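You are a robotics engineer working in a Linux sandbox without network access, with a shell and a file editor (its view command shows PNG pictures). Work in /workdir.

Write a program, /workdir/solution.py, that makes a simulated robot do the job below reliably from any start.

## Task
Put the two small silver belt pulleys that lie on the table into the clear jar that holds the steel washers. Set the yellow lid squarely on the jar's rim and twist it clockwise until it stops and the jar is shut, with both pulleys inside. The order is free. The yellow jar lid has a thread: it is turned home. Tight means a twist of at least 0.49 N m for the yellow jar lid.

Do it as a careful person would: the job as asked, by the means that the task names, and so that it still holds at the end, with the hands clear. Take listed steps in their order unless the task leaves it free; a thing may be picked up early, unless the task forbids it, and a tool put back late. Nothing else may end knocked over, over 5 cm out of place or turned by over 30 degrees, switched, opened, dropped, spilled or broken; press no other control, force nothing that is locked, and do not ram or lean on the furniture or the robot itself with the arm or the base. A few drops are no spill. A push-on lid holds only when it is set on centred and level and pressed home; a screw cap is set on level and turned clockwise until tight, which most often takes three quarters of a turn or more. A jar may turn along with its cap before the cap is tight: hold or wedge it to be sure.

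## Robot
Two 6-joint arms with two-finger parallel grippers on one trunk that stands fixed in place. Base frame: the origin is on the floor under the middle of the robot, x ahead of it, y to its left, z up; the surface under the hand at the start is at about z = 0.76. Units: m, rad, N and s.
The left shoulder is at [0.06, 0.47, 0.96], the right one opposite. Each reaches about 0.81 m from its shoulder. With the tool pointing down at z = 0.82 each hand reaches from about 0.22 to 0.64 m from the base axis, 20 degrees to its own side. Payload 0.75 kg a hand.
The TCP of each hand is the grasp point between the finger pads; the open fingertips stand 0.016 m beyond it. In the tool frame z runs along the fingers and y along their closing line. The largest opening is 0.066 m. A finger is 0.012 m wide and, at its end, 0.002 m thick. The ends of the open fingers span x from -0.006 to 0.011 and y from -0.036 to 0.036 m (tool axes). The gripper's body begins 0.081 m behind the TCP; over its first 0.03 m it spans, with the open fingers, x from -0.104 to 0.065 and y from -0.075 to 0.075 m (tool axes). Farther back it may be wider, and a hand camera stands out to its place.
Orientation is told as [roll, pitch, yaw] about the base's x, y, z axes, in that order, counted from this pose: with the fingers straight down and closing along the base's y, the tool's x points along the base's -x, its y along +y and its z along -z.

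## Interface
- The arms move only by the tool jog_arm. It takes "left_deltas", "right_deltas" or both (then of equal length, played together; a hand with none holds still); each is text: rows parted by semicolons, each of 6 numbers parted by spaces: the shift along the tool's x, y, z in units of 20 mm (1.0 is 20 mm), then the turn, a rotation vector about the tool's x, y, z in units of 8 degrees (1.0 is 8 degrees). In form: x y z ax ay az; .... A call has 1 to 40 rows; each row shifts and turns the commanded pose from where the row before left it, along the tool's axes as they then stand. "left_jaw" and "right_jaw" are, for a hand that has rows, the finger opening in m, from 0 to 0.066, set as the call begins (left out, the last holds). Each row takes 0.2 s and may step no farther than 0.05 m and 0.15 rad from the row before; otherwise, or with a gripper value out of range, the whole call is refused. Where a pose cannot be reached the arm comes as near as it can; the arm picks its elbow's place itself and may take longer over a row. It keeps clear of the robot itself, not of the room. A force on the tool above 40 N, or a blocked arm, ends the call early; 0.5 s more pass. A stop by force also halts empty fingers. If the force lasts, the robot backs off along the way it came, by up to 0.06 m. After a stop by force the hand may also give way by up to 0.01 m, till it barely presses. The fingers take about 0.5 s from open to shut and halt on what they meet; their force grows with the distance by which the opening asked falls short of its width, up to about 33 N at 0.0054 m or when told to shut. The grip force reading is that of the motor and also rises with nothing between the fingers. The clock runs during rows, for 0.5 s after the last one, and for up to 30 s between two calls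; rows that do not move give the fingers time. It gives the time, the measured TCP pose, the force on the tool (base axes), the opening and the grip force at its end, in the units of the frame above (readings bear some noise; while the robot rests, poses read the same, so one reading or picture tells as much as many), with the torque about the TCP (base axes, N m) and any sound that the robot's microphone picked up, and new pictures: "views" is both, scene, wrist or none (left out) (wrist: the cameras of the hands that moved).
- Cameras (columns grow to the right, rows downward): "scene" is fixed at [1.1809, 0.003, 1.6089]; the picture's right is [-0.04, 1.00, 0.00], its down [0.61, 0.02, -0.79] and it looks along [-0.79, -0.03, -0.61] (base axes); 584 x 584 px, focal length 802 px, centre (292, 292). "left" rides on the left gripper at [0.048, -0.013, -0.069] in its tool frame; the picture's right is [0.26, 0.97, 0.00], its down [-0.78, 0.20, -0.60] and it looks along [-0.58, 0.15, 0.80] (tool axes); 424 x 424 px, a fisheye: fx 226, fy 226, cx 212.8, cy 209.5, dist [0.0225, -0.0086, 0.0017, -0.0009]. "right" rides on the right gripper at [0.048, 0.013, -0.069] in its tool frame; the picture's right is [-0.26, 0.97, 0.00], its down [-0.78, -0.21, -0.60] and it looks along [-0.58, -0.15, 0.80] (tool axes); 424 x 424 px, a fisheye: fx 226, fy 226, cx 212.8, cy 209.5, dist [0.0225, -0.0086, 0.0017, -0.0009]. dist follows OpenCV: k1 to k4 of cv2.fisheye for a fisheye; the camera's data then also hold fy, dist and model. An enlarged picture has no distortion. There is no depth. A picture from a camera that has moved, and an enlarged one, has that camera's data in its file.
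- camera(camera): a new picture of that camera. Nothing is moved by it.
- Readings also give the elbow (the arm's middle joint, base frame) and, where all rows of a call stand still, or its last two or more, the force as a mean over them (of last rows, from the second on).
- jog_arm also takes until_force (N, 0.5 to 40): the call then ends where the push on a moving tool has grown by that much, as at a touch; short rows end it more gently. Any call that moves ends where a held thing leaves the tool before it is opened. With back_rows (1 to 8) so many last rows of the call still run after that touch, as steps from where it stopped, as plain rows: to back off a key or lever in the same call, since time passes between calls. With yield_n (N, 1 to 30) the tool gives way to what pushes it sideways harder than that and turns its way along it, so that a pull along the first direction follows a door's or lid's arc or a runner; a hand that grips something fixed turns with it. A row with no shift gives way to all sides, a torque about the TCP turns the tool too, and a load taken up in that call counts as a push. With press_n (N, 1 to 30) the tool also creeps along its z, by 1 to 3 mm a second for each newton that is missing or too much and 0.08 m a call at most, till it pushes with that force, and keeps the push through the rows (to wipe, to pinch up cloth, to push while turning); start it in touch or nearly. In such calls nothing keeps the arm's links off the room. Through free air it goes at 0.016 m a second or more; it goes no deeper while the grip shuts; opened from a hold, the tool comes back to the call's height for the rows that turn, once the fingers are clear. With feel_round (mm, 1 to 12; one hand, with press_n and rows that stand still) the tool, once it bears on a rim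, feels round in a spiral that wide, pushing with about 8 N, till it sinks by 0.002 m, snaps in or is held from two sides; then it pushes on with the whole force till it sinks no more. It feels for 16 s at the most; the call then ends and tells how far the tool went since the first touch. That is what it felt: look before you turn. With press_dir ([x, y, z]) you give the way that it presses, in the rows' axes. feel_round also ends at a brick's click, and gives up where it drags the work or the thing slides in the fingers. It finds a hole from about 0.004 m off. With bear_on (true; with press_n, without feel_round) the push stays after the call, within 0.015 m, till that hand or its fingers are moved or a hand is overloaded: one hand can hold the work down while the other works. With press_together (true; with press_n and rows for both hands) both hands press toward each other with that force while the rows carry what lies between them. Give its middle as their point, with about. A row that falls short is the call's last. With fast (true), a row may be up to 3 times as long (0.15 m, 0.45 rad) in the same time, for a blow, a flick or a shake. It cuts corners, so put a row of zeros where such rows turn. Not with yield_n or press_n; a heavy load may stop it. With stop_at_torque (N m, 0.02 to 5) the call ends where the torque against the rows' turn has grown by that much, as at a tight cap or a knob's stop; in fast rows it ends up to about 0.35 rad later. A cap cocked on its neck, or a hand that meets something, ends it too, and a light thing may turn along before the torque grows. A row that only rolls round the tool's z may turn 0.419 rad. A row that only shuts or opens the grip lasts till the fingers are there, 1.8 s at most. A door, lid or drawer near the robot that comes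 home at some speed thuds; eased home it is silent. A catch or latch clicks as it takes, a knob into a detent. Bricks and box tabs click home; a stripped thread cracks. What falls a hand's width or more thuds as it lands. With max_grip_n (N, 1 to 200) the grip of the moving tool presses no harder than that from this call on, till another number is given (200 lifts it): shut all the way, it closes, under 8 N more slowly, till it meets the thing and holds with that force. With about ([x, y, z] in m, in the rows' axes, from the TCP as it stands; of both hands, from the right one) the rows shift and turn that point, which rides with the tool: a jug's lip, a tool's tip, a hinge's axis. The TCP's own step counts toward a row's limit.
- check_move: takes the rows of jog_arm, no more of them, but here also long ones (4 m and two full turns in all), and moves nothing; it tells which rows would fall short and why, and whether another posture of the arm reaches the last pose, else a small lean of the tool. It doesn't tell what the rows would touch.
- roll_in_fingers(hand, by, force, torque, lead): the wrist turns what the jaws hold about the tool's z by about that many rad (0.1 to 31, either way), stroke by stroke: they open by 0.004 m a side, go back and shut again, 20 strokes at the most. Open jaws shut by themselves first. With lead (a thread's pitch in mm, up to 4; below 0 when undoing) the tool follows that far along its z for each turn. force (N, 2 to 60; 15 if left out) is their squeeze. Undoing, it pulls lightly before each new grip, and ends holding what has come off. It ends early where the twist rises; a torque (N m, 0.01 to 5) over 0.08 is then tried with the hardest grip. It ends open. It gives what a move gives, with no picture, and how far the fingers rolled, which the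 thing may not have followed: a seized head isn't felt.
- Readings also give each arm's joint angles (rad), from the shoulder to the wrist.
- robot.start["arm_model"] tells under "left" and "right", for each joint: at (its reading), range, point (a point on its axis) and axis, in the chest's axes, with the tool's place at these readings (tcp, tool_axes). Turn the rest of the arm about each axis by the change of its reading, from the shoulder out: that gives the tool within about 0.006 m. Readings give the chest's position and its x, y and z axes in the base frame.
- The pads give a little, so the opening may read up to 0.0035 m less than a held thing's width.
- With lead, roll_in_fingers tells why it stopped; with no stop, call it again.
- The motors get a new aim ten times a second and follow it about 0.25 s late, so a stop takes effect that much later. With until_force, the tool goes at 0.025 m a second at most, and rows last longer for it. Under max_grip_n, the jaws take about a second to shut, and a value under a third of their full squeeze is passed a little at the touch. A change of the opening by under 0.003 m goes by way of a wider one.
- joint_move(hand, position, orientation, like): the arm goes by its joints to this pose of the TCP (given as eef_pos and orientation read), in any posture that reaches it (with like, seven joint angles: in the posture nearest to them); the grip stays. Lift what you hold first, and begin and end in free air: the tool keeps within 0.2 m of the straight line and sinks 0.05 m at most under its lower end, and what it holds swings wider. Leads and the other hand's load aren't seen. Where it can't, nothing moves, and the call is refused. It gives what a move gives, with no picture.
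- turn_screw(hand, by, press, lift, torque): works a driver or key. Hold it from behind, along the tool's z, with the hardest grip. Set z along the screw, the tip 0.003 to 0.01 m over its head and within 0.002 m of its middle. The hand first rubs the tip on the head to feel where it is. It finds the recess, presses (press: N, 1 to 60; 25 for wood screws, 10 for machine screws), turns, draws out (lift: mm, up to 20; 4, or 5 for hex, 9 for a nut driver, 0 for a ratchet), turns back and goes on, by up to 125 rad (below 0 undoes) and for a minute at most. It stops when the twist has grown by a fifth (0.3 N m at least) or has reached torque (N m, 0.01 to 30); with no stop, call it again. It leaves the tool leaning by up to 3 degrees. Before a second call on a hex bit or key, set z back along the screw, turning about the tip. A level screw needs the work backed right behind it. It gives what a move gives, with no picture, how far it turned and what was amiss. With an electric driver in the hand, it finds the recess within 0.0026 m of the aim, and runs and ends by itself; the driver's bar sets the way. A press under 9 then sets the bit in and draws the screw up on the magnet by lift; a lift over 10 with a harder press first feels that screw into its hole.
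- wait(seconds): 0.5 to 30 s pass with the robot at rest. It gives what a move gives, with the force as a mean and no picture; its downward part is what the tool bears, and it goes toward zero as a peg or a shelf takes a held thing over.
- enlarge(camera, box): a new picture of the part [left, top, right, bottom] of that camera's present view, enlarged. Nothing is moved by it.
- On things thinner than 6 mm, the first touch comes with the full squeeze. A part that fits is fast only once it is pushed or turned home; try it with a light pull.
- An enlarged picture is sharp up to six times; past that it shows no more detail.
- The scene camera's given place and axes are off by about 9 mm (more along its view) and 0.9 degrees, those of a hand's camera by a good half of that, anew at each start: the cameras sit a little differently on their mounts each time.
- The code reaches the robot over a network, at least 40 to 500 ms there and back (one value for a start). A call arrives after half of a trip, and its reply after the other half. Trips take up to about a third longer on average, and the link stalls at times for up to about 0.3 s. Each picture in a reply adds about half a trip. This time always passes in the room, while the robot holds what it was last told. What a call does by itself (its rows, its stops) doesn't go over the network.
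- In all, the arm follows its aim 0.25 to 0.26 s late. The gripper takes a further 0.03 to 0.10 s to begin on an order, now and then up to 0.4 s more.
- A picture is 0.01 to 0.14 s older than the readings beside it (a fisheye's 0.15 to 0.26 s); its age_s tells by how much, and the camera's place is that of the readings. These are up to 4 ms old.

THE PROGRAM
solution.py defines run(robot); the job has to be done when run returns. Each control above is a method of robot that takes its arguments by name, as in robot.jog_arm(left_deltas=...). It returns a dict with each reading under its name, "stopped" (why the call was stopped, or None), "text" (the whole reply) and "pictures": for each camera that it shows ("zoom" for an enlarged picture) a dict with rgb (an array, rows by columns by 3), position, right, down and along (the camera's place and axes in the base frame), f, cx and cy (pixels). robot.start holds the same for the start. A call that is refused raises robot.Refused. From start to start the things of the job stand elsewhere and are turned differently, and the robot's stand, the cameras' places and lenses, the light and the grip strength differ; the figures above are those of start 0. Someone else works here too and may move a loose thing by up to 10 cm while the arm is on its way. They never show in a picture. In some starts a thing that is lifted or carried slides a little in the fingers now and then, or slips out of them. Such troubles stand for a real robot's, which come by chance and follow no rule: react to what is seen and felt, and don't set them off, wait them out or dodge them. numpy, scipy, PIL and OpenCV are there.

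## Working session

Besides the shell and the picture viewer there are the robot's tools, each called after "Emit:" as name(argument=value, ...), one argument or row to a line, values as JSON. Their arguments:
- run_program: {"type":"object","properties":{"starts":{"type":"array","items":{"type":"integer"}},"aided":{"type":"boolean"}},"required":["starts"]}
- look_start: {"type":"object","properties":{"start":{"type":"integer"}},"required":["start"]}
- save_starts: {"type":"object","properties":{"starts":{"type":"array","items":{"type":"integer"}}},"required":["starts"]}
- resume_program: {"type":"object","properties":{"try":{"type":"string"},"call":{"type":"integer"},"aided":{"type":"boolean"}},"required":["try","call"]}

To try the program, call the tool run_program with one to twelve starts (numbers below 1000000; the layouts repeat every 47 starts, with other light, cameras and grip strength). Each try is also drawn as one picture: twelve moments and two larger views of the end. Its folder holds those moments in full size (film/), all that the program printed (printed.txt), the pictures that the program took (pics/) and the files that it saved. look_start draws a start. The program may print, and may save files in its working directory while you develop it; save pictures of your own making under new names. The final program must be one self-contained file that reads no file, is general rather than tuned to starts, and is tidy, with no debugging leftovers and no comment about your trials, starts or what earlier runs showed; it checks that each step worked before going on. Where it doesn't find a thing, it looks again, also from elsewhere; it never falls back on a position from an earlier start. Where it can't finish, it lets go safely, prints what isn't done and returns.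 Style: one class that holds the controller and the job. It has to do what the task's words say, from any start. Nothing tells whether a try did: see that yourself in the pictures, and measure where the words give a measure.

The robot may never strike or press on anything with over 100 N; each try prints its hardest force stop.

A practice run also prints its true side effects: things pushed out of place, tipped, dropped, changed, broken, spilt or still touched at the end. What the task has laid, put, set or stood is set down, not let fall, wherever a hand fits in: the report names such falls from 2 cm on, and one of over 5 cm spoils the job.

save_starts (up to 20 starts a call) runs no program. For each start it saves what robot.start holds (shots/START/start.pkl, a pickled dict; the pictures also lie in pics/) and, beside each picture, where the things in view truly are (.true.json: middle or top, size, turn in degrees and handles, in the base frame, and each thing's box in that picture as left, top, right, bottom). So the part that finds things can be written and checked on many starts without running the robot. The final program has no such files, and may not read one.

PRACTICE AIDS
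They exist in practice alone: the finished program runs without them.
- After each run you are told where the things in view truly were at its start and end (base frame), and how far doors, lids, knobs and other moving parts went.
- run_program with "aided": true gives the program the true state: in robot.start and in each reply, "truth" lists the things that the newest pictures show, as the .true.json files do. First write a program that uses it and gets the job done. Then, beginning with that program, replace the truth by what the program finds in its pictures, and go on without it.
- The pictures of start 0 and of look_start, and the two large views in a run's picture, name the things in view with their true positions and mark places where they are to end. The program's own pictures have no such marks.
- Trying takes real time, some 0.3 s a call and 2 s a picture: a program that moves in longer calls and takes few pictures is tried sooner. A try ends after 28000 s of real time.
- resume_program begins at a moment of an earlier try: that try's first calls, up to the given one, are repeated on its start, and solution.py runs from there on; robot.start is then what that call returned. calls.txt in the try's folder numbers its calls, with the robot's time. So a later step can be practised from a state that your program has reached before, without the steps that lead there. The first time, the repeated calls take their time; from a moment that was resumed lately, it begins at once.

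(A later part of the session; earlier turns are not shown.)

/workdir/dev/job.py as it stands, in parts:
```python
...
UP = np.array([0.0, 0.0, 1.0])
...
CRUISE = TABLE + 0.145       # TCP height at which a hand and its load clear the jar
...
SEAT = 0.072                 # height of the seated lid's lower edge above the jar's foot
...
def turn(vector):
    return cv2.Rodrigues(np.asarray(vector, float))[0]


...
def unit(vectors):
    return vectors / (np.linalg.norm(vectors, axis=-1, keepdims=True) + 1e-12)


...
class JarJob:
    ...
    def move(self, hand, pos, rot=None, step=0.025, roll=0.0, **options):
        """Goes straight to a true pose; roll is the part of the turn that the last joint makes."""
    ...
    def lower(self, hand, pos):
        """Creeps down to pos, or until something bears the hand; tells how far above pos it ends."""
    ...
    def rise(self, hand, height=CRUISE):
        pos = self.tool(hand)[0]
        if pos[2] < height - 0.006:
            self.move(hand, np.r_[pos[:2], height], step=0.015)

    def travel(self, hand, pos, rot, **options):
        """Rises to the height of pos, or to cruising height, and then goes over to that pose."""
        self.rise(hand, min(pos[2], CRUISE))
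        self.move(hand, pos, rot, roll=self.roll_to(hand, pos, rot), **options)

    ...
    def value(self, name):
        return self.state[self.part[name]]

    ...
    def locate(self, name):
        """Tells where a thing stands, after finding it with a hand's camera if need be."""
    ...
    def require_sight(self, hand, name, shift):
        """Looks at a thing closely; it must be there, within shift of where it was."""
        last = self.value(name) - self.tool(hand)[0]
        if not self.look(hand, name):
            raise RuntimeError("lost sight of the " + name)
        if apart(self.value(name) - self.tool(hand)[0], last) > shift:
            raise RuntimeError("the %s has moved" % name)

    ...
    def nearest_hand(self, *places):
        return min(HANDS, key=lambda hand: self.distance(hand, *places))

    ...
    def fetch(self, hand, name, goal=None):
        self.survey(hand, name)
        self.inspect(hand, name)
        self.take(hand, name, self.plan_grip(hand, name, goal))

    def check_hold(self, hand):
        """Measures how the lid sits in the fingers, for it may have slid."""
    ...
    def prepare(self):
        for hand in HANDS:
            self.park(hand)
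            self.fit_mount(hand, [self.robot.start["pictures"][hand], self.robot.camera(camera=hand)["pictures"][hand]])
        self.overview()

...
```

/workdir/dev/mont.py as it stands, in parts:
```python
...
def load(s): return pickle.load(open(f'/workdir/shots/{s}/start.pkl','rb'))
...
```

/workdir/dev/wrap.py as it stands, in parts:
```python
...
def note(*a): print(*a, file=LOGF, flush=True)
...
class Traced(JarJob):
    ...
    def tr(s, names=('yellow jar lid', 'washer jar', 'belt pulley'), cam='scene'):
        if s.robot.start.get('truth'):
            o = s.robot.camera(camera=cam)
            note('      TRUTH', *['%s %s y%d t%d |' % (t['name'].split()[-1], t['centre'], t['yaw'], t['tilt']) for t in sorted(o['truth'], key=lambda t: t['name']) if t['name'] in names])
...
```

```bash
cd /workdir; grep -B6 -A9 -m1 '> tighten' runs/019_start3/trace.txt | cut -c1-185; echo; grep -E '> (cap|shift|fetch)|plan z|free_spot' runs/019_start12/trace.txt | head -14;  grep -B3 -m1 '!!' runs/019_start12/trace.txt | cut -c1-165; python3 - <<'E'
import pickle
log=pickle.load(open('/workdir/runs/019_start3/log.pkl','rb'))
for i,e in enumerate(log):
    if e[2].get('stopped'): print(i,e[2]['text'][:1500]); print(len(e[1]['left_deltas'].split(';')),e[1]['left_deltas'][:200])
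E
```

```text
168 182.8    nd l [-0.4  0.2 92.2] lag 3.9 [0.494  0.4353 0.852 ] z[0.4 0.7] F[3.1, -2.2, 15.1] T[-0.04, 0.55, 0.13] o0.0513 0.03
169 184.1    nd l [-0.3  0.3 92. ] lag 3.9 [0.4941 0.4354 0.8518] z[0.3 0.7] F[-0.5, -1.4, 13.5] T[-0.03, 0.15, 0.1] o0.0513 0.02
170 185.5    nd l [-0.   0.7 91.7] lag 3.8 [0.4944 0.4358 0.8515] z[0.4 0.7] F[-3.2, -1.5, 15.9] T[-0.18, 0.36, 0.25] o0.0513 0.0
171 186.9    nd l [ 0.6  1.8 91.9] lag 4.2 [0.495  0.4369 0.8517] z[0.5 0.7] F[-4.6, 0.5, 15.2] T[-0.14, 0.13, 0.26] o0.0513 0.04
172 187.8    nd l  lag -2.6 [0.4941 0.4369 0.8519] z[0.2 0.7] F[-8.5, 0.3, 3.8] T[-0.2, -0.83, 0.02] o0.0513 -0.03
      TRUTH jar [0.501, 0.442, 0.808] y-18 t0 | lid [0.501, 0.442, 0.845] y34 t0 |
173 187.8 > tighten
173 187.8 > offer left
174 189.9    mv l err [-0.9 -0.5 -7.8] [0.4933 0.4364 0.8972] z[-0.6  0.6] F[-0.8, 0.2, -12.3] T[-0.04, -0.43, 0.01] o0.0513
   ## 175 ['heard: thud, thud, thud', 'stopped in row 8 (left hand): the held thing left the tool; the commanded pose is now the measured one']
175 192.1    mv l err [ 37.6 179.  -12.9] [0.4676 0.299  0.8944] z[-1.1  0.6] F[14.4, -6.6, 2.0] T[0.04, 0.37, 0.06] o0.0000
175 192.1 !! offer RuntimeError('stopped in row 8 (left hand): the held thing left the tool; the commanded pose is now the measured one')
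175 192.1 !! tighten RuntimeError('stopped in row 8 (left hand): the held thing left the tool; the commanded pose is now the measured one')
175 192.1 > recover
      TRUTH jar [0.447, 0.322, 0.028] y163 t92 |
177 193.8 > let_go left 0.02

 35  43.0 > free_spot first pulley 0.65
      = free_spot [0.3836 0.0932 0.76  ]
 35  43.0 > shift first pulley [0.3836 0.0932 0.76  ]
 35  43.0 > fetch left first pulley [0.3836 0.0932 0.76  ]
      plan z [ 0.  0. -1.] x [-0.6514  0.7587  0.    ]
 68  80.1 > fetch right first pulley
      plan z [ 0.249   0.4336 -0.866 ] x [-0.4313 -0.751  -0.5   ]
104 121.9 > free_spot second pulley 0.65
      = free_spot [0.4327 0.0618 0.76  ]
104 121.9 > shift second pulley [0.4327 0.0618 0.76  ]
104 121.9 > fetch left second pulley [0.4327 0.0618 0.76  ]
      plan z [ 0.0755 -0.0436 -0.9962] x [-0.8628  0.4979 -0.0872]
137 162.4 > fetch right second pulley
      plan z [ 0.2884  0.4085 -0.866 ] x [-0.4995 -0.7075 -0.5   ]
       [ 0.4605 -0.1705  0.7866] z[13.3 21.4] F[-7.2, -3.4, 4.5] T[0.02, -0.31, -0.08] o0.0515
      TRUTH pulley [0.404, 0.058, 0.794] y78 t37 | pulley [0.391, 0.06, 0.784] y-54 t37 | jar [0.39, 0.059, 0.808] y109 t0 | lid [0.461, -0.17, 0.775] y-90 t0 |
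223 258.0    mv r err [ 1.8 -0.4  0.2] [ 0.4622 -0.1709  0.9052] z[13.5 21.3] F[2.1, 1.1, -9.5] T[0.17, -0.21, -0.06] o0.0515
223 258.0 !! cap RuntimeError("the right hand can't reach far enough")
175 time: 192.1
left_eef_pos: [0.4766, 0.3006, 0.8947]
left_orientation: [0.016, 0.042, -2.066]
left_wrist_force: [14.4, -6.6, 2.0]
left_wrist_torque: [0.04, 0.37, 0.06]
left_opening: 0.0
left_gripper_force: 12.1
left_joint angles: [0.405, 0.396, 0.0, 1.585, -0.045, 1.141, -1.644]
left_elbow: [0.2187, 0.4012, 1.214]
right_eef_pos: [0.3092, -0.4699, 1.0566]
right_orientation: [0.004, -0.292, -0.004]
right_wrist_force: [-0.1, 0.0, 0.0]
right_wrist_torque: [0.04, 0.0, -0.02]
right_opening: 0.066
right_gripper_force: 0.1
right_joint angles: [-0.002, -0.557, 0.0, 2.121, 0.003, 1.286, 0.0]
right_elbow: [-0.0502, -0.4712, 1.2479]
left joints allow a turn about the tool's z of: [1.396, -4.712]
chest position: [0.0001, -0.0001, 0.9601]
chest axes: [[1.0, -0.0001, 0.0], [0.0001, 1.0, 0.0], [0.0, 0.0, 1.0]]
heard: thud, thud, thud
stopped in row 8 (left hand): the held thing left the tool; the commanded pose is now the measured one
14 -1.35996 0.20516 0.51884 0.10266 -0.10901 -0.04267; -1.19786 0.40857 -0.09432 -0.03179 -0.02687 -0.02229; -1.13847 0.59467 -0.32391 -0.09283 -0.01116 -0.02822; -1.27509 0.26697 0.68391 0.21721 -0.0804
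```

```bash
cd /workdir/dev && grep -A1 '> recover' ../runs/019_start2/trace.txt | grep -o 'jar.*' | head -6; cat > x3.py <<'E'
Traced.run=lambda j:None
def extra(j):
    j.prepare(); j.locate('jar'); j.locate('lid'); hand=j.nearest_hand(j.value('jar'),j.value('lid'))
    j.fetch(hand,'lid',j.value('jar')+SEAT*UP); rot=j.held[hand].rot
    ex=unit(rot[:,0]*[1,1,0]); ey=rot[:,1]
    def trial(mode,dx,dy):
        j.travel(hand,np.r_[(j.value('jar')-0.04*rot[:,0]*(rot[2,2]<-.97))[:2]+(0.04*ex*(rot[2,2]>=-.97))[:2]*0,CRUISE+0.02*(rot[2,2]>=-.97)],rot)
        j.require_sight(hand,'jar',0.03)
        j.move(hand,np.r_[(j.value('jar')-rot@j.held[hand].offset)[:2],CRUISE],rot); ok=j.check_hold(hand)
        off=(dx*ex+dy*ey)/1000; o=j.held[hand].offset; rim=j.value('jar')+0.096*UP+off
        if mode=='level':
            j.move(hand,rim+0.013*UP-rot@o,rot); a=0
        else:
            R=turn(mode*np.cross(UP,ex))@rot
            j.move(hand,rim+0.0015*ex+0.016*UP-R@o,R)
            a=j.lower(hand,rim+0.0015*ex-0.006*UP-R@o)
            if a<0.003: j.move(hand,rim+0.001*ex-0.012*UP-rot@o,rot,step=0.003)
        b=j.lower(hand,rim-0.015*UP-rot@o) if a<0.003 else 1
        note('RESULT',mode,dx,dy,ok,round(a*1000,1),round(b*1000,1),np.round(o*1000,1)); j.tr(('yellow jar lid','washer jar'))
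        j.rise(hand)
    for dx,dy in ((0,0),(1.5,0),(-1.5,0),(0,1.5),(0,-1.5),(3,0),(0,3)):
        for mode in ('level',0.13):
            try: trial(mode,dx,dy)
            except RuntimeError as e: note('RESULT',mode,dx,dy,e)
E
cat job.py wrap.py x3.py > ../solution.py
```

```text
jar [0.466, 0.022, 0.808] y50 t0 | lid [0.41, -0.07, 0.775] y-90 t0 |
jar [0.424, 0.075, 0.808] y50 t1 | lid [0.422, 0.075, 0.871] y-91 t1 |
jar [0.424, 0.075, 0.808] y51 t1 | lid [0.423, 0.075, 0.87] y-91 t1 |
jar [0.422, 0.076, 0.809] y51 t2 | lid [0.42, 0.077, 0.867] y-91 t1 |
jar [0.424, 0.075, 0.808] y51 t1 | lid [0.422, 0.075, 0.871] y-94 t0 |
jar [0.424, 0.075, 0.808] y50 t0 | lid [0.422, 0.074, 0.871] y-94 t1 |
```

Emit:
run_program(
  starts=[2,22],
  aided=true,
)

```text
start 2: the program ran to its end; ended at 82 s after 50 calls; force stops 0; side effects: jar/cap is still touched; picture: runs/020_start2/film.png
truly, at the start (base frame, m): belt pulley middle [0.341, 0.1, 0.768], turned -154.0 degrees; washer jar middle [0.466, 0.022, 0.808], turned 50.0 degrees; belt pulley middle [0.399, 0.12, 0.768], turned 87.0 degrees; yellow jar lid middle [0.41, -0.07, 0.775], turned -90.0 degrees; steel washer middle [0.467, 0.023, 0.774], turned 110.0 degrees; steel washer middle [0.466, 0.022, 0.771], turned 90.0 degrees; steel washer middle [0.467, 0.023, 0.768], turned 70.0 degrees; steel washer middle [0.466, 0.022, 0.765], turned 50.0 degrees; eraser middle [0.55, -0.22, 0.766], turned -110.0 degrees; yellow sticky flag middle [0.624, -0.018, 0.76], turned 138.0 degrees; small screwdriver middle [0.663, -0.094, 0.767], turned -53.0 degrees
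truly, at the end (base frame, m): belt pulley middle [0.341, 0.1, 0.768], turned -154.0 degrees; washer jar middle [0.466, 0.022, 0.808], turned 50.0 degrees; belt pulley middle [0.399, 0.12, 0.768], turned 87.0 degrees; yellow jar lid middle [0.41, -0.069, 0.896], turned -90.0 degrees; steel washer middle [0.467, 0.023, 0.774], turned 110.0 degrees; steel washer middle [0.466, 0.022, 0.771], turned 90.0 degrees; steel washer middle [0.467, 0.023, 0.768], turned 70.0 degrees; steel washer middle [0.466, 0.022, 0.765], turned 50.0 degrees; eraser middle [0.55, -0.22, 0.766], turned -110.0 degrees; yellow sticky flag middle [0.624, -0.018, 0.76], turned 138.0 degrees; small screwdriver middle [0.663, -0.094, 0.767], turned -53.0 degrees; sticky note pad middle [0.71, -0.139, 0.769], turned -70.0 degrees; marker pen middle [0.56, -0.35, 0.769], turned -78.0 degrees; yellow pencil middle [0.764, -0.126, 0.764], turned -92.0 degrees; yellow sticky flag middle [0.585, 0.248, 0.777], turned 85.0 degrees; yellow sticky flag middle [0.649, 0.231, 0.779], turned 178.0 degrees
truly, parts that move: cardboard box lid turns from 0 (shut) to 150 (open) degrees: -0 at the start, -0 to -0 on the way, -0 at the end

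start 22: the program ran to its end; ended at 217 s after 220 calls; force stops 0; side effects: jar/cap is still touched; picture: runs/020_start22/film.png
truly, at the start (base frame, m): belt pulley middle [0.622, -0.504, 0.768], turned 74.0 degrees; washer jar middle [0.42, -0.532, 0.808], turned 162.0 degrees; belt pulley middle [0.641, -0.366, 0.768], turned 20.0 degrees; steel washer middle [0.419, -0.531, 0.774], turned -138.0 degrees; steel washer middle [0.42, -0.532, 0.771], turned -158.0 degrees; steel washer middle [0.419, -0.531, 0.768], turned -178.0 degrees; steel washer middle [0.42, -0.532, 0.765], turned 162.0 degrees
truly, at the end (base frame, m): belt pulley middle [0.622, -0.504, 0.768], turned 74.0 degrees; washer jar middle [0.421, -0.532, 0.808], turned 162.0 degrees; belt pulley middle [0.641, -0.366, 0.768], turned 20.0 degrees; yellow jar lid middle [0.42, -0.525, 0.887], turned -132.0 degrees; steel washer middle [0.42, -0.531, 0.774], turned -138.0 degrees; steel washer middle [0.421, -0.532, 0.771], turned -158.0 degrees; steel washer middle [0.42, -0.531, 0.768], turned -178.0 degrees; steel washer middle [0.421, -0.532, 0.765], turned 162.0 degrees; yellow sticky flag middle [0.641, -0.807, 0.76], turned 93.0 degrees; yellow sticky flag middle [0.835, -0.649, 0.779], turned 133.0 degrees
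```

```bash
cd /workdir; for s in 2 22; do grep -A1 RESULT runs/020_start$s/trace.txt | grep -E 'RESULT|TRUTH' | tr -d '\n' | sed 's/RESULT/\n/g; s/ *TRUTH//g'; echo; done
```

```text
 level 0 0 the right hand can't reach far enough
 0.13 0 0 the right hand can't reach far enough
 level 1.5 0 the right hand can't reach far enough
 0.13 1.5 0 the right hand can't reach far enough
 level -1.5 0 the right hand can't reach far enough
 0.13 -1.5 0 the right hand can't reach far enough
 level 0 1.5 the right hand can't reach far enough
 0.13 0 1.5 the right hand can't reach far enough
 level 0 -1.5 the right hand can't reach far enough
 0.13 0 -1.5 the right hand can't reach far enough
 level 3 0 the right hand can't reach far enough
 0.13 3 0 the right hand can't reach far enough
 level 0 3 the right hand can't reach far enough
 0.13 0 3 the right hand can't reach far enough

 level 0 0 True 0 0.4 [-0.6 -0.4 24.9] jar [0.42, -0.532, 0.808] y162 t0 | lid [0.42, -0.531, 0.857] y-135 t1 |
 0.13 0 0 True 19.3 1000 [-0.5 -0.3 24.8] jar [0.42, -0.532, 0.808] y162 t0 | lid [0.414, -0.53, 0.884] y-134 t8 |
 level 1.5 0 True 0 14.0 [-0.5 -0.4 24.9] jar [0.42, -0.533, 0.808] y162 t1 | lid [0.419, -0.531, 0.871] y-135 t1 |
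 0.13 1.5 0 True 18.2 1000 [-0.5 -0.2 24.9] jar [0.42, -0.532, 0.808] y162 t0 | lid [0.415, -0.528, 0.884] y-135 t8 |
 level -1.5 0 True 0 0.5 [-0.5 -0.3 24.8] jar [0.42, -0.532, 0.808] y162 t0 | lid [0.421, -0.532, 0.856] y-135 t1 |
 0.13 -1.5 0 True 20.0 1000 [-0.4 -0.3 24.8] jar [0.42, -0.532, 0.808] y162 t0 | lid [0.416, -0.529, 0.885] y-135 t8 |
 level 0 1.5 True 0 13.8 [-0.5 -0.2 26.2] jar [0.421, -0.532, 0.808] y162 t1 | lid [0.421, -0.53, 0.871] y-133 t0 |
 0.13 0 1.5 True 18.3 1000 [-0.6 -0.1 26.2] jar [0.421, -0.532, 0.808] y162 t0 | lid [0.416, -0.528, 0.884] y-133 t7 |
 level 0 -1.5 True 0 13.4 [-0.6 -0.2 26.2] jar [0.421, -0.531, 0.808] y161 t1 | lid [0.42, -0.531, 0.871] y-134 t1 |
 0.13 0 -1.5 True 18.8 1000 [-0.1  0.  30.4] jar [0.421, -0.532, 0.808] y161 t0 | lid [0.415, -0.53, 0.885] y-133 t4 |
 level 3 0 True 0 21.2 [ 0.8 -0.  32.9] jar [0.421, -0.532, 0.808] y161 t0 | lid [0.415, -0.53, 0.877] y-133 t5 |
 0.13 3 0 True 20.7 1000 [ 0.8 -0.1 33. ] jar [0.421, -0.532, 0.808] y161 t0 | lid [0.414, -0.527, 0.886] y-132 t3 |
 level 0 3 True 0 15.3 [ 0.8 -0.2 33.1] jar [0.421, -0.532, 0.808] y161 t0 | lid [0.423, -0.529, 0.873] y-133 t5 |
 0.13 0 3 True 5.1 1000 [ 0.9 -0.1 33. ] jar [0.42, -0.532, 0.808] y162 t1 | lid [0.421, -0.527, 0.871] y-132 t3 |
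```

```bash
cd /workdir/dev && wc job.py && sed -n 1,480p job.py
```

```text
  961  5870 50432 job.py
"""Puts two belt pulleys into the jar of washers and screws its yellow lid tight."""
import itertools
import warnings
from collections import namedtuple

import cv2
import numpy as np
from scipy.ndimage import gaussian_filter1d
from scipy.optimize import least_squares
from scipy.spatial.transform import Rotation

HANDS = ("left", "right")
PULLEYS = ("first pulley", "second pulley")
UP = np.array([0.0, 0.0, 1.0])
FINGERS_DOWN = np.diag([-1.0, 1.0, -1.0])
TABLE = 0.76
CRUISE = TABLE + 0.145       # TCP height at which a hand and its load clear the jar
DECK = (0.2, 0.84)           # front and top of the robot's own deck
OPEN = 0.066
JOINTS = [0, 1, 3, 4, 5, 6]  # the joints of the arm model that move
WRIST_TO_TCP = 0.2
WRIST_REACH = 0.568          # farther out the elbow is so straight that friction trips the force stop
SLANT_REACH = 0.67           # level distance from the shoulder with the fingers leaning outward
PLUMB_REACH = 0.54           # ... with the fingers straight down
MEETING = np.array([0.43, 0.12, TABLE + 0.052])  # where the left hand offers the jar to the right one
SEAT = 0.072                 # height of the seated lid's lower edge above the jar's foot
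THREAD = 4.55                # how far the lid turns on the jar from seated to tight
TIGHT = 0.72                 # N m as read: well above the 0.49 asked, for friction shows in the reading

# Radius and height of each kind of thing.
SIZE = {"pulley": (0.009, 0.016), "lid": (0.027, 0.030),
        "jar": (0.029, 0.096), "capped jar": (0.029, 0.102)}
# What the cameras measure of it (top disc, whole lid, yellow neck ring, ring and lid):
# radius, and lowest and highest level above the thing's foot.
OUTLINE = {"pulley": (0.00907, 0.016, 0.016), "lid": (0.0266, 0.0002, 0.0296),
           "jar": (0.0251, 0.0657, 0.0657), "capped jar": (0.0266, 0.0643, 0.1015)}
# How far below its top a thing is held, and at which z of the tool.
HOLD = {"pulley": (0.007, 0.011), "lid": (0.011, 0.006),
        "jar": (0.011, 0.006), "capped jar": (0.012, 0.005)}
OPENING = {"pulley": 0.04, "lid": OPEN, "jar": OPEN, "capped jar": OPEN}
# Straight edges of a shut finger as its hand's camera sees them: both ends (tool frame), samples.
FINGER_EDGES = [((0.00887, 0.00278, 0.01405), (0.01500, 0.01625, -0.01640), 14),
                ((0.00655, -0.00002, 0.01585), (0.00072, -0.00009, 0.01570), 5),
                ((-0.00233, 0.00020, 0.01260), (-0.02609, 0.00690, -0.05307), 16)]
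# Expected size of an arm's errors: joint zeros, base shift, shift and turn of the camera mount.
ARM_DOUBT = [0.013, 0.007, 0.008, 0.04, 0.035, 0.06] + [0.006] * 3 + [0.0045, 0.003, 0.006] + [0.006] * 3

# A thing in a hand: its foot in the tool frame, and the tool's axes and its foot when it was taken.
Hold = namedtuple("Hold", "name offset rot origin")


def turn(vector):
    return cv2.Rodrigues(np.asarray(vector, float))[0]


def turn_vector(matrix):
    return Rotation.from_matrix(matrix).as_rotvec()


def attitude(heading, lean):
    """Tool axes with a level closing line and the fingers leaning from the plumb toward heading."""
    return turn(UP * heading) @ turn([0, -lean, 0]) @ FINGERS_DOWN


def apart(a, b):
    return np.linalg.norm((np.asarray(a) - b)[..., :2], axis=-1)


def unit(vectors):
    return vectors / (np.linalg.norm(vectors, axis=-1, keepdims=True) + 1e-12)


def lens_gain(picture, angle):
    return 1 + sum(k * angle ** (2 * i + 2) for i, k in enumerate(picture["dist"]))


def project(picture, camera, points):
    """Pixels at which a camera (place, axes) sees the points."""
    local = (points - camera[0]) @ camera[1]
    if picture.get("model") == "fisheye":
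        aside = np.hypot(local[..., 0], local[..., 1]) + 1e-12
        angle = np.arctan2(aside, local[..., 2]).clip(0, 1.6)
        scale = angle * lens_gain(picture, angle) / aside
    else:
        scale = 1 / np.maximum(local[..., 2], 1e-3)
    focal = [picture["f"], picture.get("fy", picture["f"])]
    return local[..., :2] * scale[..., None] * focal + [picture["cx"] - 0.5, picture["cy"] - 0.5]


def sight_line(picture, camera, pixel):
    focal = [picture["f"], picture.get("fy", picture["f"])]
    flat = (pixel + 0.5 - [picture["cx"], picture["cy"]]) / focal
    if picture.get("model") == "fisheye":
        angle = np.linalg.norm(flat)
        flat = unit(flat) * np.tan(angle / lens_gain(picture, angle))
    return camera[1] @ unit(np.r_[flat, 1])


def given_camera(picture):
    axes = np.array([picture["right"], picture["down"], picture["along"]], float).T
    return np.array(picture["position"], float), Rotation.from_matrix(axes).as_matrix()


def sample(image, pixels):
    return cv2.remap(image.astype(np.float32), pixels.astype(np.float32), None, cv2.INTER_LINEAR)


def disc(radius, hole=-1):
    size = int(radius)
    distance = np.hypot(*np.mgrid[-size:size + 1, -size:size + 1])
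    return ((distance <= radius) & (distance > hole)).astype(np.uint8)


def mean_over(image, shape):
    return cv2.filter2D(image.astype(np.float32), -1, shape / np.float32(shape.sum()))


def yellowness(image):
    red, green, blue = np.moveaxis(image.astype(np.float32), -1, 0)
    return (green - blue - 0.7 * np.abs(red - green)) / (green + blue + 30)


class JarJob:
    """Controller and job. One Kalman filter holds the errors of both arms and the places of the
    things; each look through a hand's camera refines it. A step that fails raises RuntimeError."""

    def __init__(self, robot):
        self.robot = robot
        self.reading = robot.start
        self.kind = {"lid": "lid", "jar": "jar", PULLEYS[0]: "pulley", PULLEYS[1]: "pulley"}
        self.part = {hand: np.arange(15) + 15 * i for i, hand in enumerate(HANDS)}
        self.part.update({name: np.arange(3) + 30 + 3 * i for i, name in enumerate(self.kind)})
        self.state = np.zeros(42)
        self.cov = np.diag(np.r_[ARM_DOUBT, ARM_DOUBT, np.ones(12)] ** 2)
        self.standing = {}   # things whose place is known, and whether a hand's camera has seen them there
        self.surveyed = set()
        self.done = set()
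        self.home = None     # where the jar stood before a hand took it
        self.excess = 0.0    # how much farther the lid has been turned than its thread takes
        self.arm, self.shoulder, self.mount, self.joints, self.command = {}, {}, {}, {}, {}
        self.side = {hand: np.zeros(6, int) for hand in HANDS}
        self.held = dict.fromkeys(HANDS)
        for hand in HANDS:
            model, chest = robot.start["arm_model"][hand], np.array(robot.start["chest position"])
            arm = {key: np.array(model[key], float)[JOINTS] for key in ("at", "range", "point", "axis")}
            arm.update(point=arm["point"] + chest, axis=unit(arm["axis"]), tcp=model["tcp"] + chest,
                       axes=Rotation.from_matrix(np.transpose(model["tool_axes"])).as_matrix())
            self.arm[hand], self.shoulder[hand] = arm, arm["point"][1]
            pos, rot = self.command[hand] = self.read_pose(hand)
            place, axes = given_camera(robot.start["pictures"][hand])
            self.mount[hand] = rot.T @ (place - pos), rot.T @ axes
        self.take_in(robot.start)

    # ---- kinematics ----

    def forward(self, hand, joints):
        """Place, axes and Jacobian of the tool."""
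        arm, rot, shift, axes, points = self.arm[hand], np.eye(3), np.zeros(3), [], []
        for axis, point, angle in zip(arm["axis"], arm["point"], joints - arm["at"]):
            axes.append(rot @ axis)
            points.append(rot @ point + shift)
            rot = rot @ turn(axis * angle)
            shift = points[-1] - rot @ point
        pos = rot @ arm["tcp"] + shift
        return pos, rot @ arm["axes"], np.hstack([np.cross(axes, pos - points), axes]).T

    def inverse(self, hand, pos, rot, joints):
        for _ in range(40):
            at, axes, jacobian = self.forward(hand, joints)
            miss = np.r_[pos - at, turn_vector(rot @ axes.T)]
            if np.abs(miss).max() < 1e-6:
                break
            step = np.linalg.solve(jacobian.T @ jacobian + 1e-6 * np.eye(6), jacobian.T @ miss)
            joints = joints + step / max(1, np.abs(step).max() / 0.4)
        return joints

    def read_pose(self, hand):
        rot = Rotation.from_euler("xyz", self.reading[hand + "_orientation"]).as_matrix()
        return np.array(self.reading[hand + "_eef_pos"], float), rot @ FINGERS_DOWN

    def tool(self, hand, errors=None):
        """Where the tool truly is."""
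        errors = self.value(hand) if errors is None else errors
        pos, rot, _ = self.forward(hand, self.joints[hand] + errors[:6])
        return pos + errors[6:9], rot

    def lens(self, hand, slip):
        """The hand's camera in the tool frame."""
        return self.mount[hand][0] + slip[:3], turn(slip[3:]) @ self.mount[hand][1]

    def camera(self, hand, errors=None):
        errors = self.value(hand) if errors is None else errors
        (pos, rot), (place, axes) = self.tool(hand, errors), self.lens(hand, errors[9:])
        return pos + rot @ place, rot @ axes

    def joints_for(self, hand, pos, rot, near):
        """The joint readings at which the tool truly has this pose."""
        errors = self.value(hand)
        return self.inverse(hand, pos - errors[6:9], rot, near + errors[:6]) - errors[:6]

    def bearing(self, hand, pos):
        away = pos - self.shoulder[hand]
        return np.arctan2(away[1], away[0])

    def posture(self, hand, pos, rot, pitch=1.3):
        """Joint readings for a pose, elbow up, or None if it is out of easy reach."""
        arm = self.arm[hand]
        if np.linalg.norm(pos - WRIST_TO_TCP * rot[:, 2] - self.shoulder[hand]) > WRIST_REACH:
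            return None
        near = np.array([self.bearing(hand, pos) * arm["axis"][0, 2], 0.6, 1.1, 0, pitch, 0])
        joints = self.joints_for(hand, pos, rot, near)
        joints[5] = (joints[5] + np.pi) % (2 * np.pi) - np.pi
        room = np.minimum(joints - arm["range"][:, 0], arm["range"][:, 1] - joints).min()
        return joints if room > 0.06 and abs(joints[3]) < 1.2 and joints[4] / pitch > 0.2 else None

    # ---- motion ----

    def take_in(self, reply):
        self.reading = reply
        for hand in HANDS:
            near = np.array(reply[hand + "_joint angles"], float)[JOINTS]
            self.joints[hand] = self.inverse(hand, *self.read_pose(hand), near)

    def jog(self, hand, poses=(), rest=0, jaw=None, **options):
        """Leads the commanded pose through the poses and then rests for some rows."""
        rows, (pos, rot) = [], self.command[hand]
        for next_pos, next_rot in poses:
            shift, swing = next_pos - pos, turn_vector(rot.T @ next_rot)
            count = int(max(np.linalg.norm(shift) / 0.049, np.linalg.norm(swing) / 0.149)) + 1
            for i in range(count):
                axes = rot @ turn(swing * i / count)
                rows.append(np.r_[axes.T @ shift / 0.02, np.degrees(swing) / 8] / count)
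            pos, rot = next_pos, next_rot
        rows += [np.zeros(6)] * rest
        if jaw is not None:
            options[hand + "_jaw"] = jaw
        for batch in np.array_split(rows, (len(rows) + 39) // 40):
            options[hand + "_deltas"] = "; ".join(" ".join("%.5f" % v for v in row) for row in batch)
            self.take_in(self.robot.jog_arm(**options))
            if self.reading["stopped"]:
                self.command[hand] = self.read_pose(hand)
                raise RuntimeError(self.reading["stopped"])
        self.command[hand] = pos, rot

    def lead(self, hand, pos):
        """How far each joint's command must lead to overcome friction, on its present side."""
        lift = 0.006 + 0.072 * apart(pos, self.shoulder[hand])
        leads = np.array([[-0.003, -lift, -0.015, -0.003, -0.004, -0.003],
                          [0.003, -0.002, 0.002, 0.003, 0.004, 0.003]])
        return leads[self.side[hand], np.arange(6)]

    def move(self, hand, pos, rot=None, step=0.025, roll=0.0, **options):
        """Goes straight to a true pose; roll is the part of the turn that the last joint makes."""
        start, axes = self.tool(hand)
        rot = axes if rot is None else rot
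        swing = turn_vector(axes.T @ rot @ turn(-UP * roll))
        count = int(max(np.linalg.norm(pos - start) / step, (np.linalg.norm(swing) + abs(roll)) / 0.12)) + 1
        joints = latest = self.joints[hand]
        poses = []
        for share in np.arange(1, count + 1) / count:
            at = start + (pos - start) * share
            joints = self.joints_for(hand, at, axes @ turn(swing * share) @ turn(UP * roll * share), joints)
            going = np.abs(joints - latest) > 0.0007
            self.side[hand] = np.where(going, joints > latest, self.side[hand])
            latest = np.where(going, joints, latest)
            poses.append(self.forward(hand, joints + self.lead(hand, at))[:2])
        self.jog(hand, poses, rest=1, **options)

    def nudge(self, hand, toward=None, down=0.0, roll=0.0):
        """A small step down and round the tool's z, and sideways to the plumb line through toward.
        The wrist makes that correction, since its joints have the least friction."""
        pos, rot = self.command[hand]
        miss = np.zeros(3) if toward is None else (toward - self.tool(hand)[0]).clip(-0.003, 0.003) * [1, 1, 0]
        swung = turn(0.7 * np.cross(rot[:, 2], miss) / WRIST_TO_TCP) @ rot
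        self.jog(hand, [(pos + WRIST_TO_TCP * (swung - rot)[:, 2] - down * UP, swung @ turn(UP * roll))])

    def lower(self, hand, pos):
        """Creeps down to pos, or until something bears the hand; tells how far above pos it ends."""
        lags = []
        for _ in range(30):
            at = self.tool(hand)[0]
            lags.append(at[2] - self.command[hand][0][2])
            if lags[-1] - min(lags[-3:]) > 0.0048:
                self.nudge(hand, down=min(lags[-4:]) - lags[-1])
                break
            if at[2] - pos[2] < (0.0008 if apart(at, pos) < 0.0012 else -0.001):
                break
            self.nudge(hand, pos, np.clip(at[2] - pos[2], 0, 0.004))
        return at[2] - pos[2]

    def rise(self, hand, height=CRUISE):
        pos = self.tool(hand)[0]
        if pos[2] < height - 0.006:
            self.move(hand, np.r_[pos[:2], height], step=0.015)

    def travel(self, hand, pos, rot, **options):
        """Rises to the height of pos, or to cruising height, and then goes over to that pose."""
        self.rise(hand, min(pos[2], CRUISE))
        self.move(hand, pos, rot, roll=self.roll_to(hand, pos, rot), **options)

    def roll_to(self, hand, pos, rot):
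        """The turn about the tool's z that the last joint makes on the way to a pose."""
        arm, goal = self.arm[hand], self.posture(hand, pos, rot)
        if goal is None:
            raise RuntimeError("the %s hand can't reach far enough" % hand)
        return (goal[5] - self.joints[hand][5]) * np.sign(arm["axis"][5] @ arm["axes"][:, 2])

    def swing_to(self, hand, joints):
        """Changes the posture in free air, which also tells the commanded pose anew."""
        pos, rot, _ = self.forward(hand, joints)
        with warnings.catch_warnings():
            warnings.simplefilter("ignore")
            angles = Rotation.from_matrix(rot @ FINGERS_DOWN).as_euler("xyz")
        self.take_in(self.robot.joint_move(hand=hand, position=pos.tolist(), orientation=angles.tolist(),
                                           like=np.insert(joints, 2, 0).tolist()))
        self.command[hand] = self.read_pose(hand) if self.reading["stopped"] else (pos, rot)
        if self.reading["stopped"]:
            raise RuntimeError(self.reading["stopped"])

    def park(self, hand):
        pos = self.shoulder[hand] + [0.25, 0, 0.1]
        if np.linalg.norm(self.tool(hand)[0] - pos) > 0.04:
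            self.rise(hand, CRUISE + 0.04)
            self.swing_to(hand, self.posture(hand, pos, attitude(0, 0.3)))

    # ---- the filter ----

    def value(self, name):
        return self.state[self.part[name]]

    def assume(self, name, foot, doubt=(0.03, 0.03, 0.0003)):
        """Forgets where a thing was and takes it to be about here."""
        index = self.part[name]
        self.state[index] = foot
        self.cov[index], self.cov[:, index] = 0, 0
        self.cov[index, index] = np.square(doubt)

    def absorb(self, index, misfit):
        """Iterated Kalman update by a whitened misfit; refuses one that contradicts the state."""
        prior, cov = self.state[index], self.cov[np.ix_(index, index)]
        guess = prior
        for _ in range(3):
            miss = misfit(guess)
            slope = np.array([misfit(guess + nudge) - miss for nudge in 1e-5 * np.eye(len(index))]).T / 1e-5
            surprise = slope @ (guess - prior) - miss
            weight = np.linalg.inv(slope @ cov @ slope.T + np.eye(len(miss)))
            guess = prior + cov @ slope.T @ weight @ surprise
        if surprise @ weight @ surprise > 45:
            return False
        cross = self.cov[:, index] @ slope.T
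        self.state = self.state + cross @ weight @ surprise
        self.cov = self.cov - cross @ weight @ cross.T
        self.cov = (self.cov + self.cov.T) / 2
        return True

    # ---- vision ----

    def fit_mount(self, hand, pictures):
        """Finds how the camera sits on the hand from the edges of the open fingers."""
        edges = 0
        for picture in pictures:
            image = cv2.GaussianBlur(np.log(picture["rgb"].astype(np.float32) + 15), (0, 0), 1)
            down, right = np.gradient(image, axis=(0, 1))
            tensor = np.stack([right * right, 2 * right * down, down * down], -1).sum(2)
            strength = np.sqrt(tensor[..., 0] + tensor[..., 2]) + 0.03
            edges += tensor / (strength * cv2.dilate(strength, disc(2)) * len(pictures))[..., None]
        finger = np.vstack([np.linspace(*edge) for edge in FINGER_EDGES]) + [0, OPEN / 2, 0]
        along = np.vstack([[np.subtract(end, start)] * count for start, end, count in FINGER_EDGES])
        points, along = (np.vstack([half, half * [1, -1, 1]]) for half in (finger, along))
        lens = self.mount[hand]
        tangent = unit(project(pictures[0], lens, points + 0.01 * along) - project(pictures[0], lens, points))
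        normal = tangent[:, ::-1] * [1, -1]
        across, lengthwise = (v[:, [0, 0, 1]] * v[:, [0, 1, 1]] for v in (normal, tangent))

        def pixels(slip):
            return project(pictures[0], self.lens(hand, slip), points)

        shifts = np.mgrid[-15:16, -10:11, -20:21].reshape(3, -1).T * 0.001
        seen = sample(cv2.GaussianBlur(edges, (0, 0), 1.2), project(pictures[0], lens, points - shifts[:, None]))
        slip = np.r_[shifts[(seen * (across - lengthwise)).sum((1, 2)).argmax()], 0, 0, 0]
        for width in (4, 3, 2):
            lines = pixels(slip)[:, None] + np.linspace(-width, width, 81)[:, None] * normal[:, None]
            response = gaussian_filter1d((sample(edges, lines) * across[:, None]).sum(2), 20 / width)
            best = response.argmax(1)
            found = lines[np.arange(len(best)), best]
            good = (best > 0) & (best < 80) & (response.max(1) > 0.1)
            fit = least_squares(lambda s: np.r_[2 * ((pixels(s) - found) * normal).sum(1)[good], s / ARM_DOUBT[9:]],
                                slip, loss="cauchy", x_scale=0.001)
            slip = fit.x
        if (np.abs(fit.fun[:-6]) < 2).sum() > 0.7 * len(points):
            index = self.part[hand][9:]
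            self.state[index] = slip
            self.cov[np.ix_(index, index)] = 2 * np.linalg.inv(fit.jac.T @ fit.jac + 1e4 * np.eye(6))

    @staticmethod
    def silhouette(kind, picture, camera, foot):
        """Evenly spaced points along a thing's outline, relative to its foot.
        From below, that is the top and the sides of the lid's near wall."""
        radius, low, high = OUTLINE[kind]
        eye = camera[0] - foot
        below, half = eye[2] < high, np.pi
        if below:
            low, half = high - SIZE["lid"][1], np.arccos(min(radius / apart(eye, 0), 0.9))
        angle = np.arctan2(eye[1], eye[0]) + np.linspace(-half, half, 120, endpoint=False)
        model = np.vstack([np.c_[radius * np.cos(angle), radius * np.sin(angle), np.full(120, level)]
                           for level in np.unique([low, high])])
        pixels = project(picture, camera, foot + model)
        hull = cv2.convexHull(pixels.astype(np.float32), returnPoints=False)[:, 0]
        hull = np.r_[0, 120:240, 119] if below else np.r_[hull, hull[0]]
        way = np.r_[0, np.cumsum(np.linalg.norm(np.diff(pixels[hull], axis=0), axis=1))]
        stops = np.linspace(0, way[-1], 60, endpoint=False)
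        return np.stack([np.interp(stops, way, column) for column in model[hull].T], 1)

    def search(self, kind, picture, camera, centre, reach):
        """Rough places within reach of centre where a thing of this kind may stand, best first."""
        if kind in ("lid", "capped jar"):
            return self.search_lid(kind, picture, camera, centre, reach)
        steps = np.arange(-reach, reach, 0.001)
        feet = centre + np.stack(np.broadcast_arrays(steps[:, None], steps, 0), -1)
        plan = sample(picture["rgb"], project(picture, camera, feet + UP * OUTLINE[kind][1]))
        if kind == "jar":
            yellow = yellowness(cv2.GaussianBlur(plan, (0, 0), 0.8))
            line = ((cv2.morphologyEx(yellow, cv2.MORPH_TOPHAT, disc(6)) - 0.03) / 0.1).clip(0, 1) * (yellow > 0.08)
            score = np.max([mean_over(line, disc(r + 1.5, r - 1.5)) for r in (23, 25, 27)], 0)
            score -= mean_over(line, disc(17))
        else:
            white = cv2.morphologyEx(np.log(plan.min(2) + 25), cv2.MORPH_TOPHAT, np.ones((31, 31)))
            white = ((white - 0.2) / 0.5).clip(0, 2)
            score = mean_over(white * (plan.min(2) > 0.72 * plan.max(2)), disc(8.5, 3))
            score -= 3 * mean_over(white, disc(26, 16))
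        found = []
        while score.max() > 0.25 and len(found) < 12:
            found.append(feet[np.unravel_index(score.argmax(), score.shape)])
            score[apart(feet, found[-1]) < 0.02] = 0
        return found

    def search_lid(self, kind, picture, camera, centre, reach):
        middle = centre + UP * np.mean(OUTLINE[kind][1:])
        distance = np.linalg.norm(middle - camera[0])
        yellow = yellowness(cv2.GaussianBlur(picture["rgb"], (0, 0), 1))
        yellow = cv2.morphologyEx(yellow, cv2.MORPH_OPEN, disc(picture["f"] * 0.005 / distance))
        found = []
        for level in (0.3, 0.2, 0.1):
            _, _, stats, middles = cv2.connectedComponentsWithStats((yellow > level).astype(np.uint8))
            for area, pixel in zip(stats[1:, cv2.CC_STAT_AREA], middles[1:]):
                line = sight_line(picture, camera, pixel)
                above = camera[0][2] > middle[2] + 0.04
                length = (middle - camera[0])[2] / line[2] if above else distance
                foot = centre + camera[0] + line * length - middle
                if length > 0 and np.linalg.norm(foot - centre) < reach:
                    rim = project(picture, camera, foot + self.silhouette(kind, picture, camera, foot))
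                    shape = cv2.moments(rim.astype(np.float32))
                    filled = area / max(shape["m00"], 1)
                    if not above:
                        centroid = np.array([shape["m10"], shape["m01"]]) / max(shape["m00"], 1)
                        foot = foot + (line - sight_line(picture, camera, centroid)) * length
                    if 0.4 < filled < 1.6:
                        found.append((abs(filled - 1), foot))
        found = [foot for _, foot in sorted(found, key=lambda entry: entry[0])]
        return [foot for i, foot in enumerate(found) if all(apart(foot, better) > 0.03 for better in found[:i])]

    def trace(self, kind, picture, camera, foot):
        """Finds a thing's outline near this place: model points, their pixels and outward normals.
        None where the picture doesn't show that shape."""
        points = self.silhouette(kind, picture, camera, foot)
        expected = project(picture, camera, foot + points)
        spokes = expected - expected.mean(0)
        size = np.linalg.norm(spokes, axis=1).mean()
        normal = unit(np.roll(expected, -1, 0) - np.roll(expected, 1, 0))[:, ::-1] * [1, -1]
        normal *= np.sign((normal * spokes).sum())
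        terms = np.c_[np.ones(len(points)), spokes]
        basis = (terms[:, :, None] * normal[:, None]).reshape(-1, 6)
        stiffness = np.diag(np.array([size, size, 0.02, 0.02, 0.02, 0.02]) ** -2.0)
        noise, warp = np.hypot(0.5, 0.008 * size), np.zeros(6)
        for width in (0.35 * size + 2, 0.12 * size + 2, 0.06 * size + 2):
            offsets = np.arange(-width - 0.15 * size, width + 0.15 * size, 0.2)
            lines = (expected + terms @ warp.reshape(3, 2))[:, None] + offsets[:, None] * normal[:, None]
            colours = sample(picture["rgb"], lines)
            level = colours.min(2) if kind == "pulley" else colours[..., 1] - colours[..., 2]
            order, blur = (2, max(0.22 * size, 4)) if kind == "jar" else (1, 5)
```

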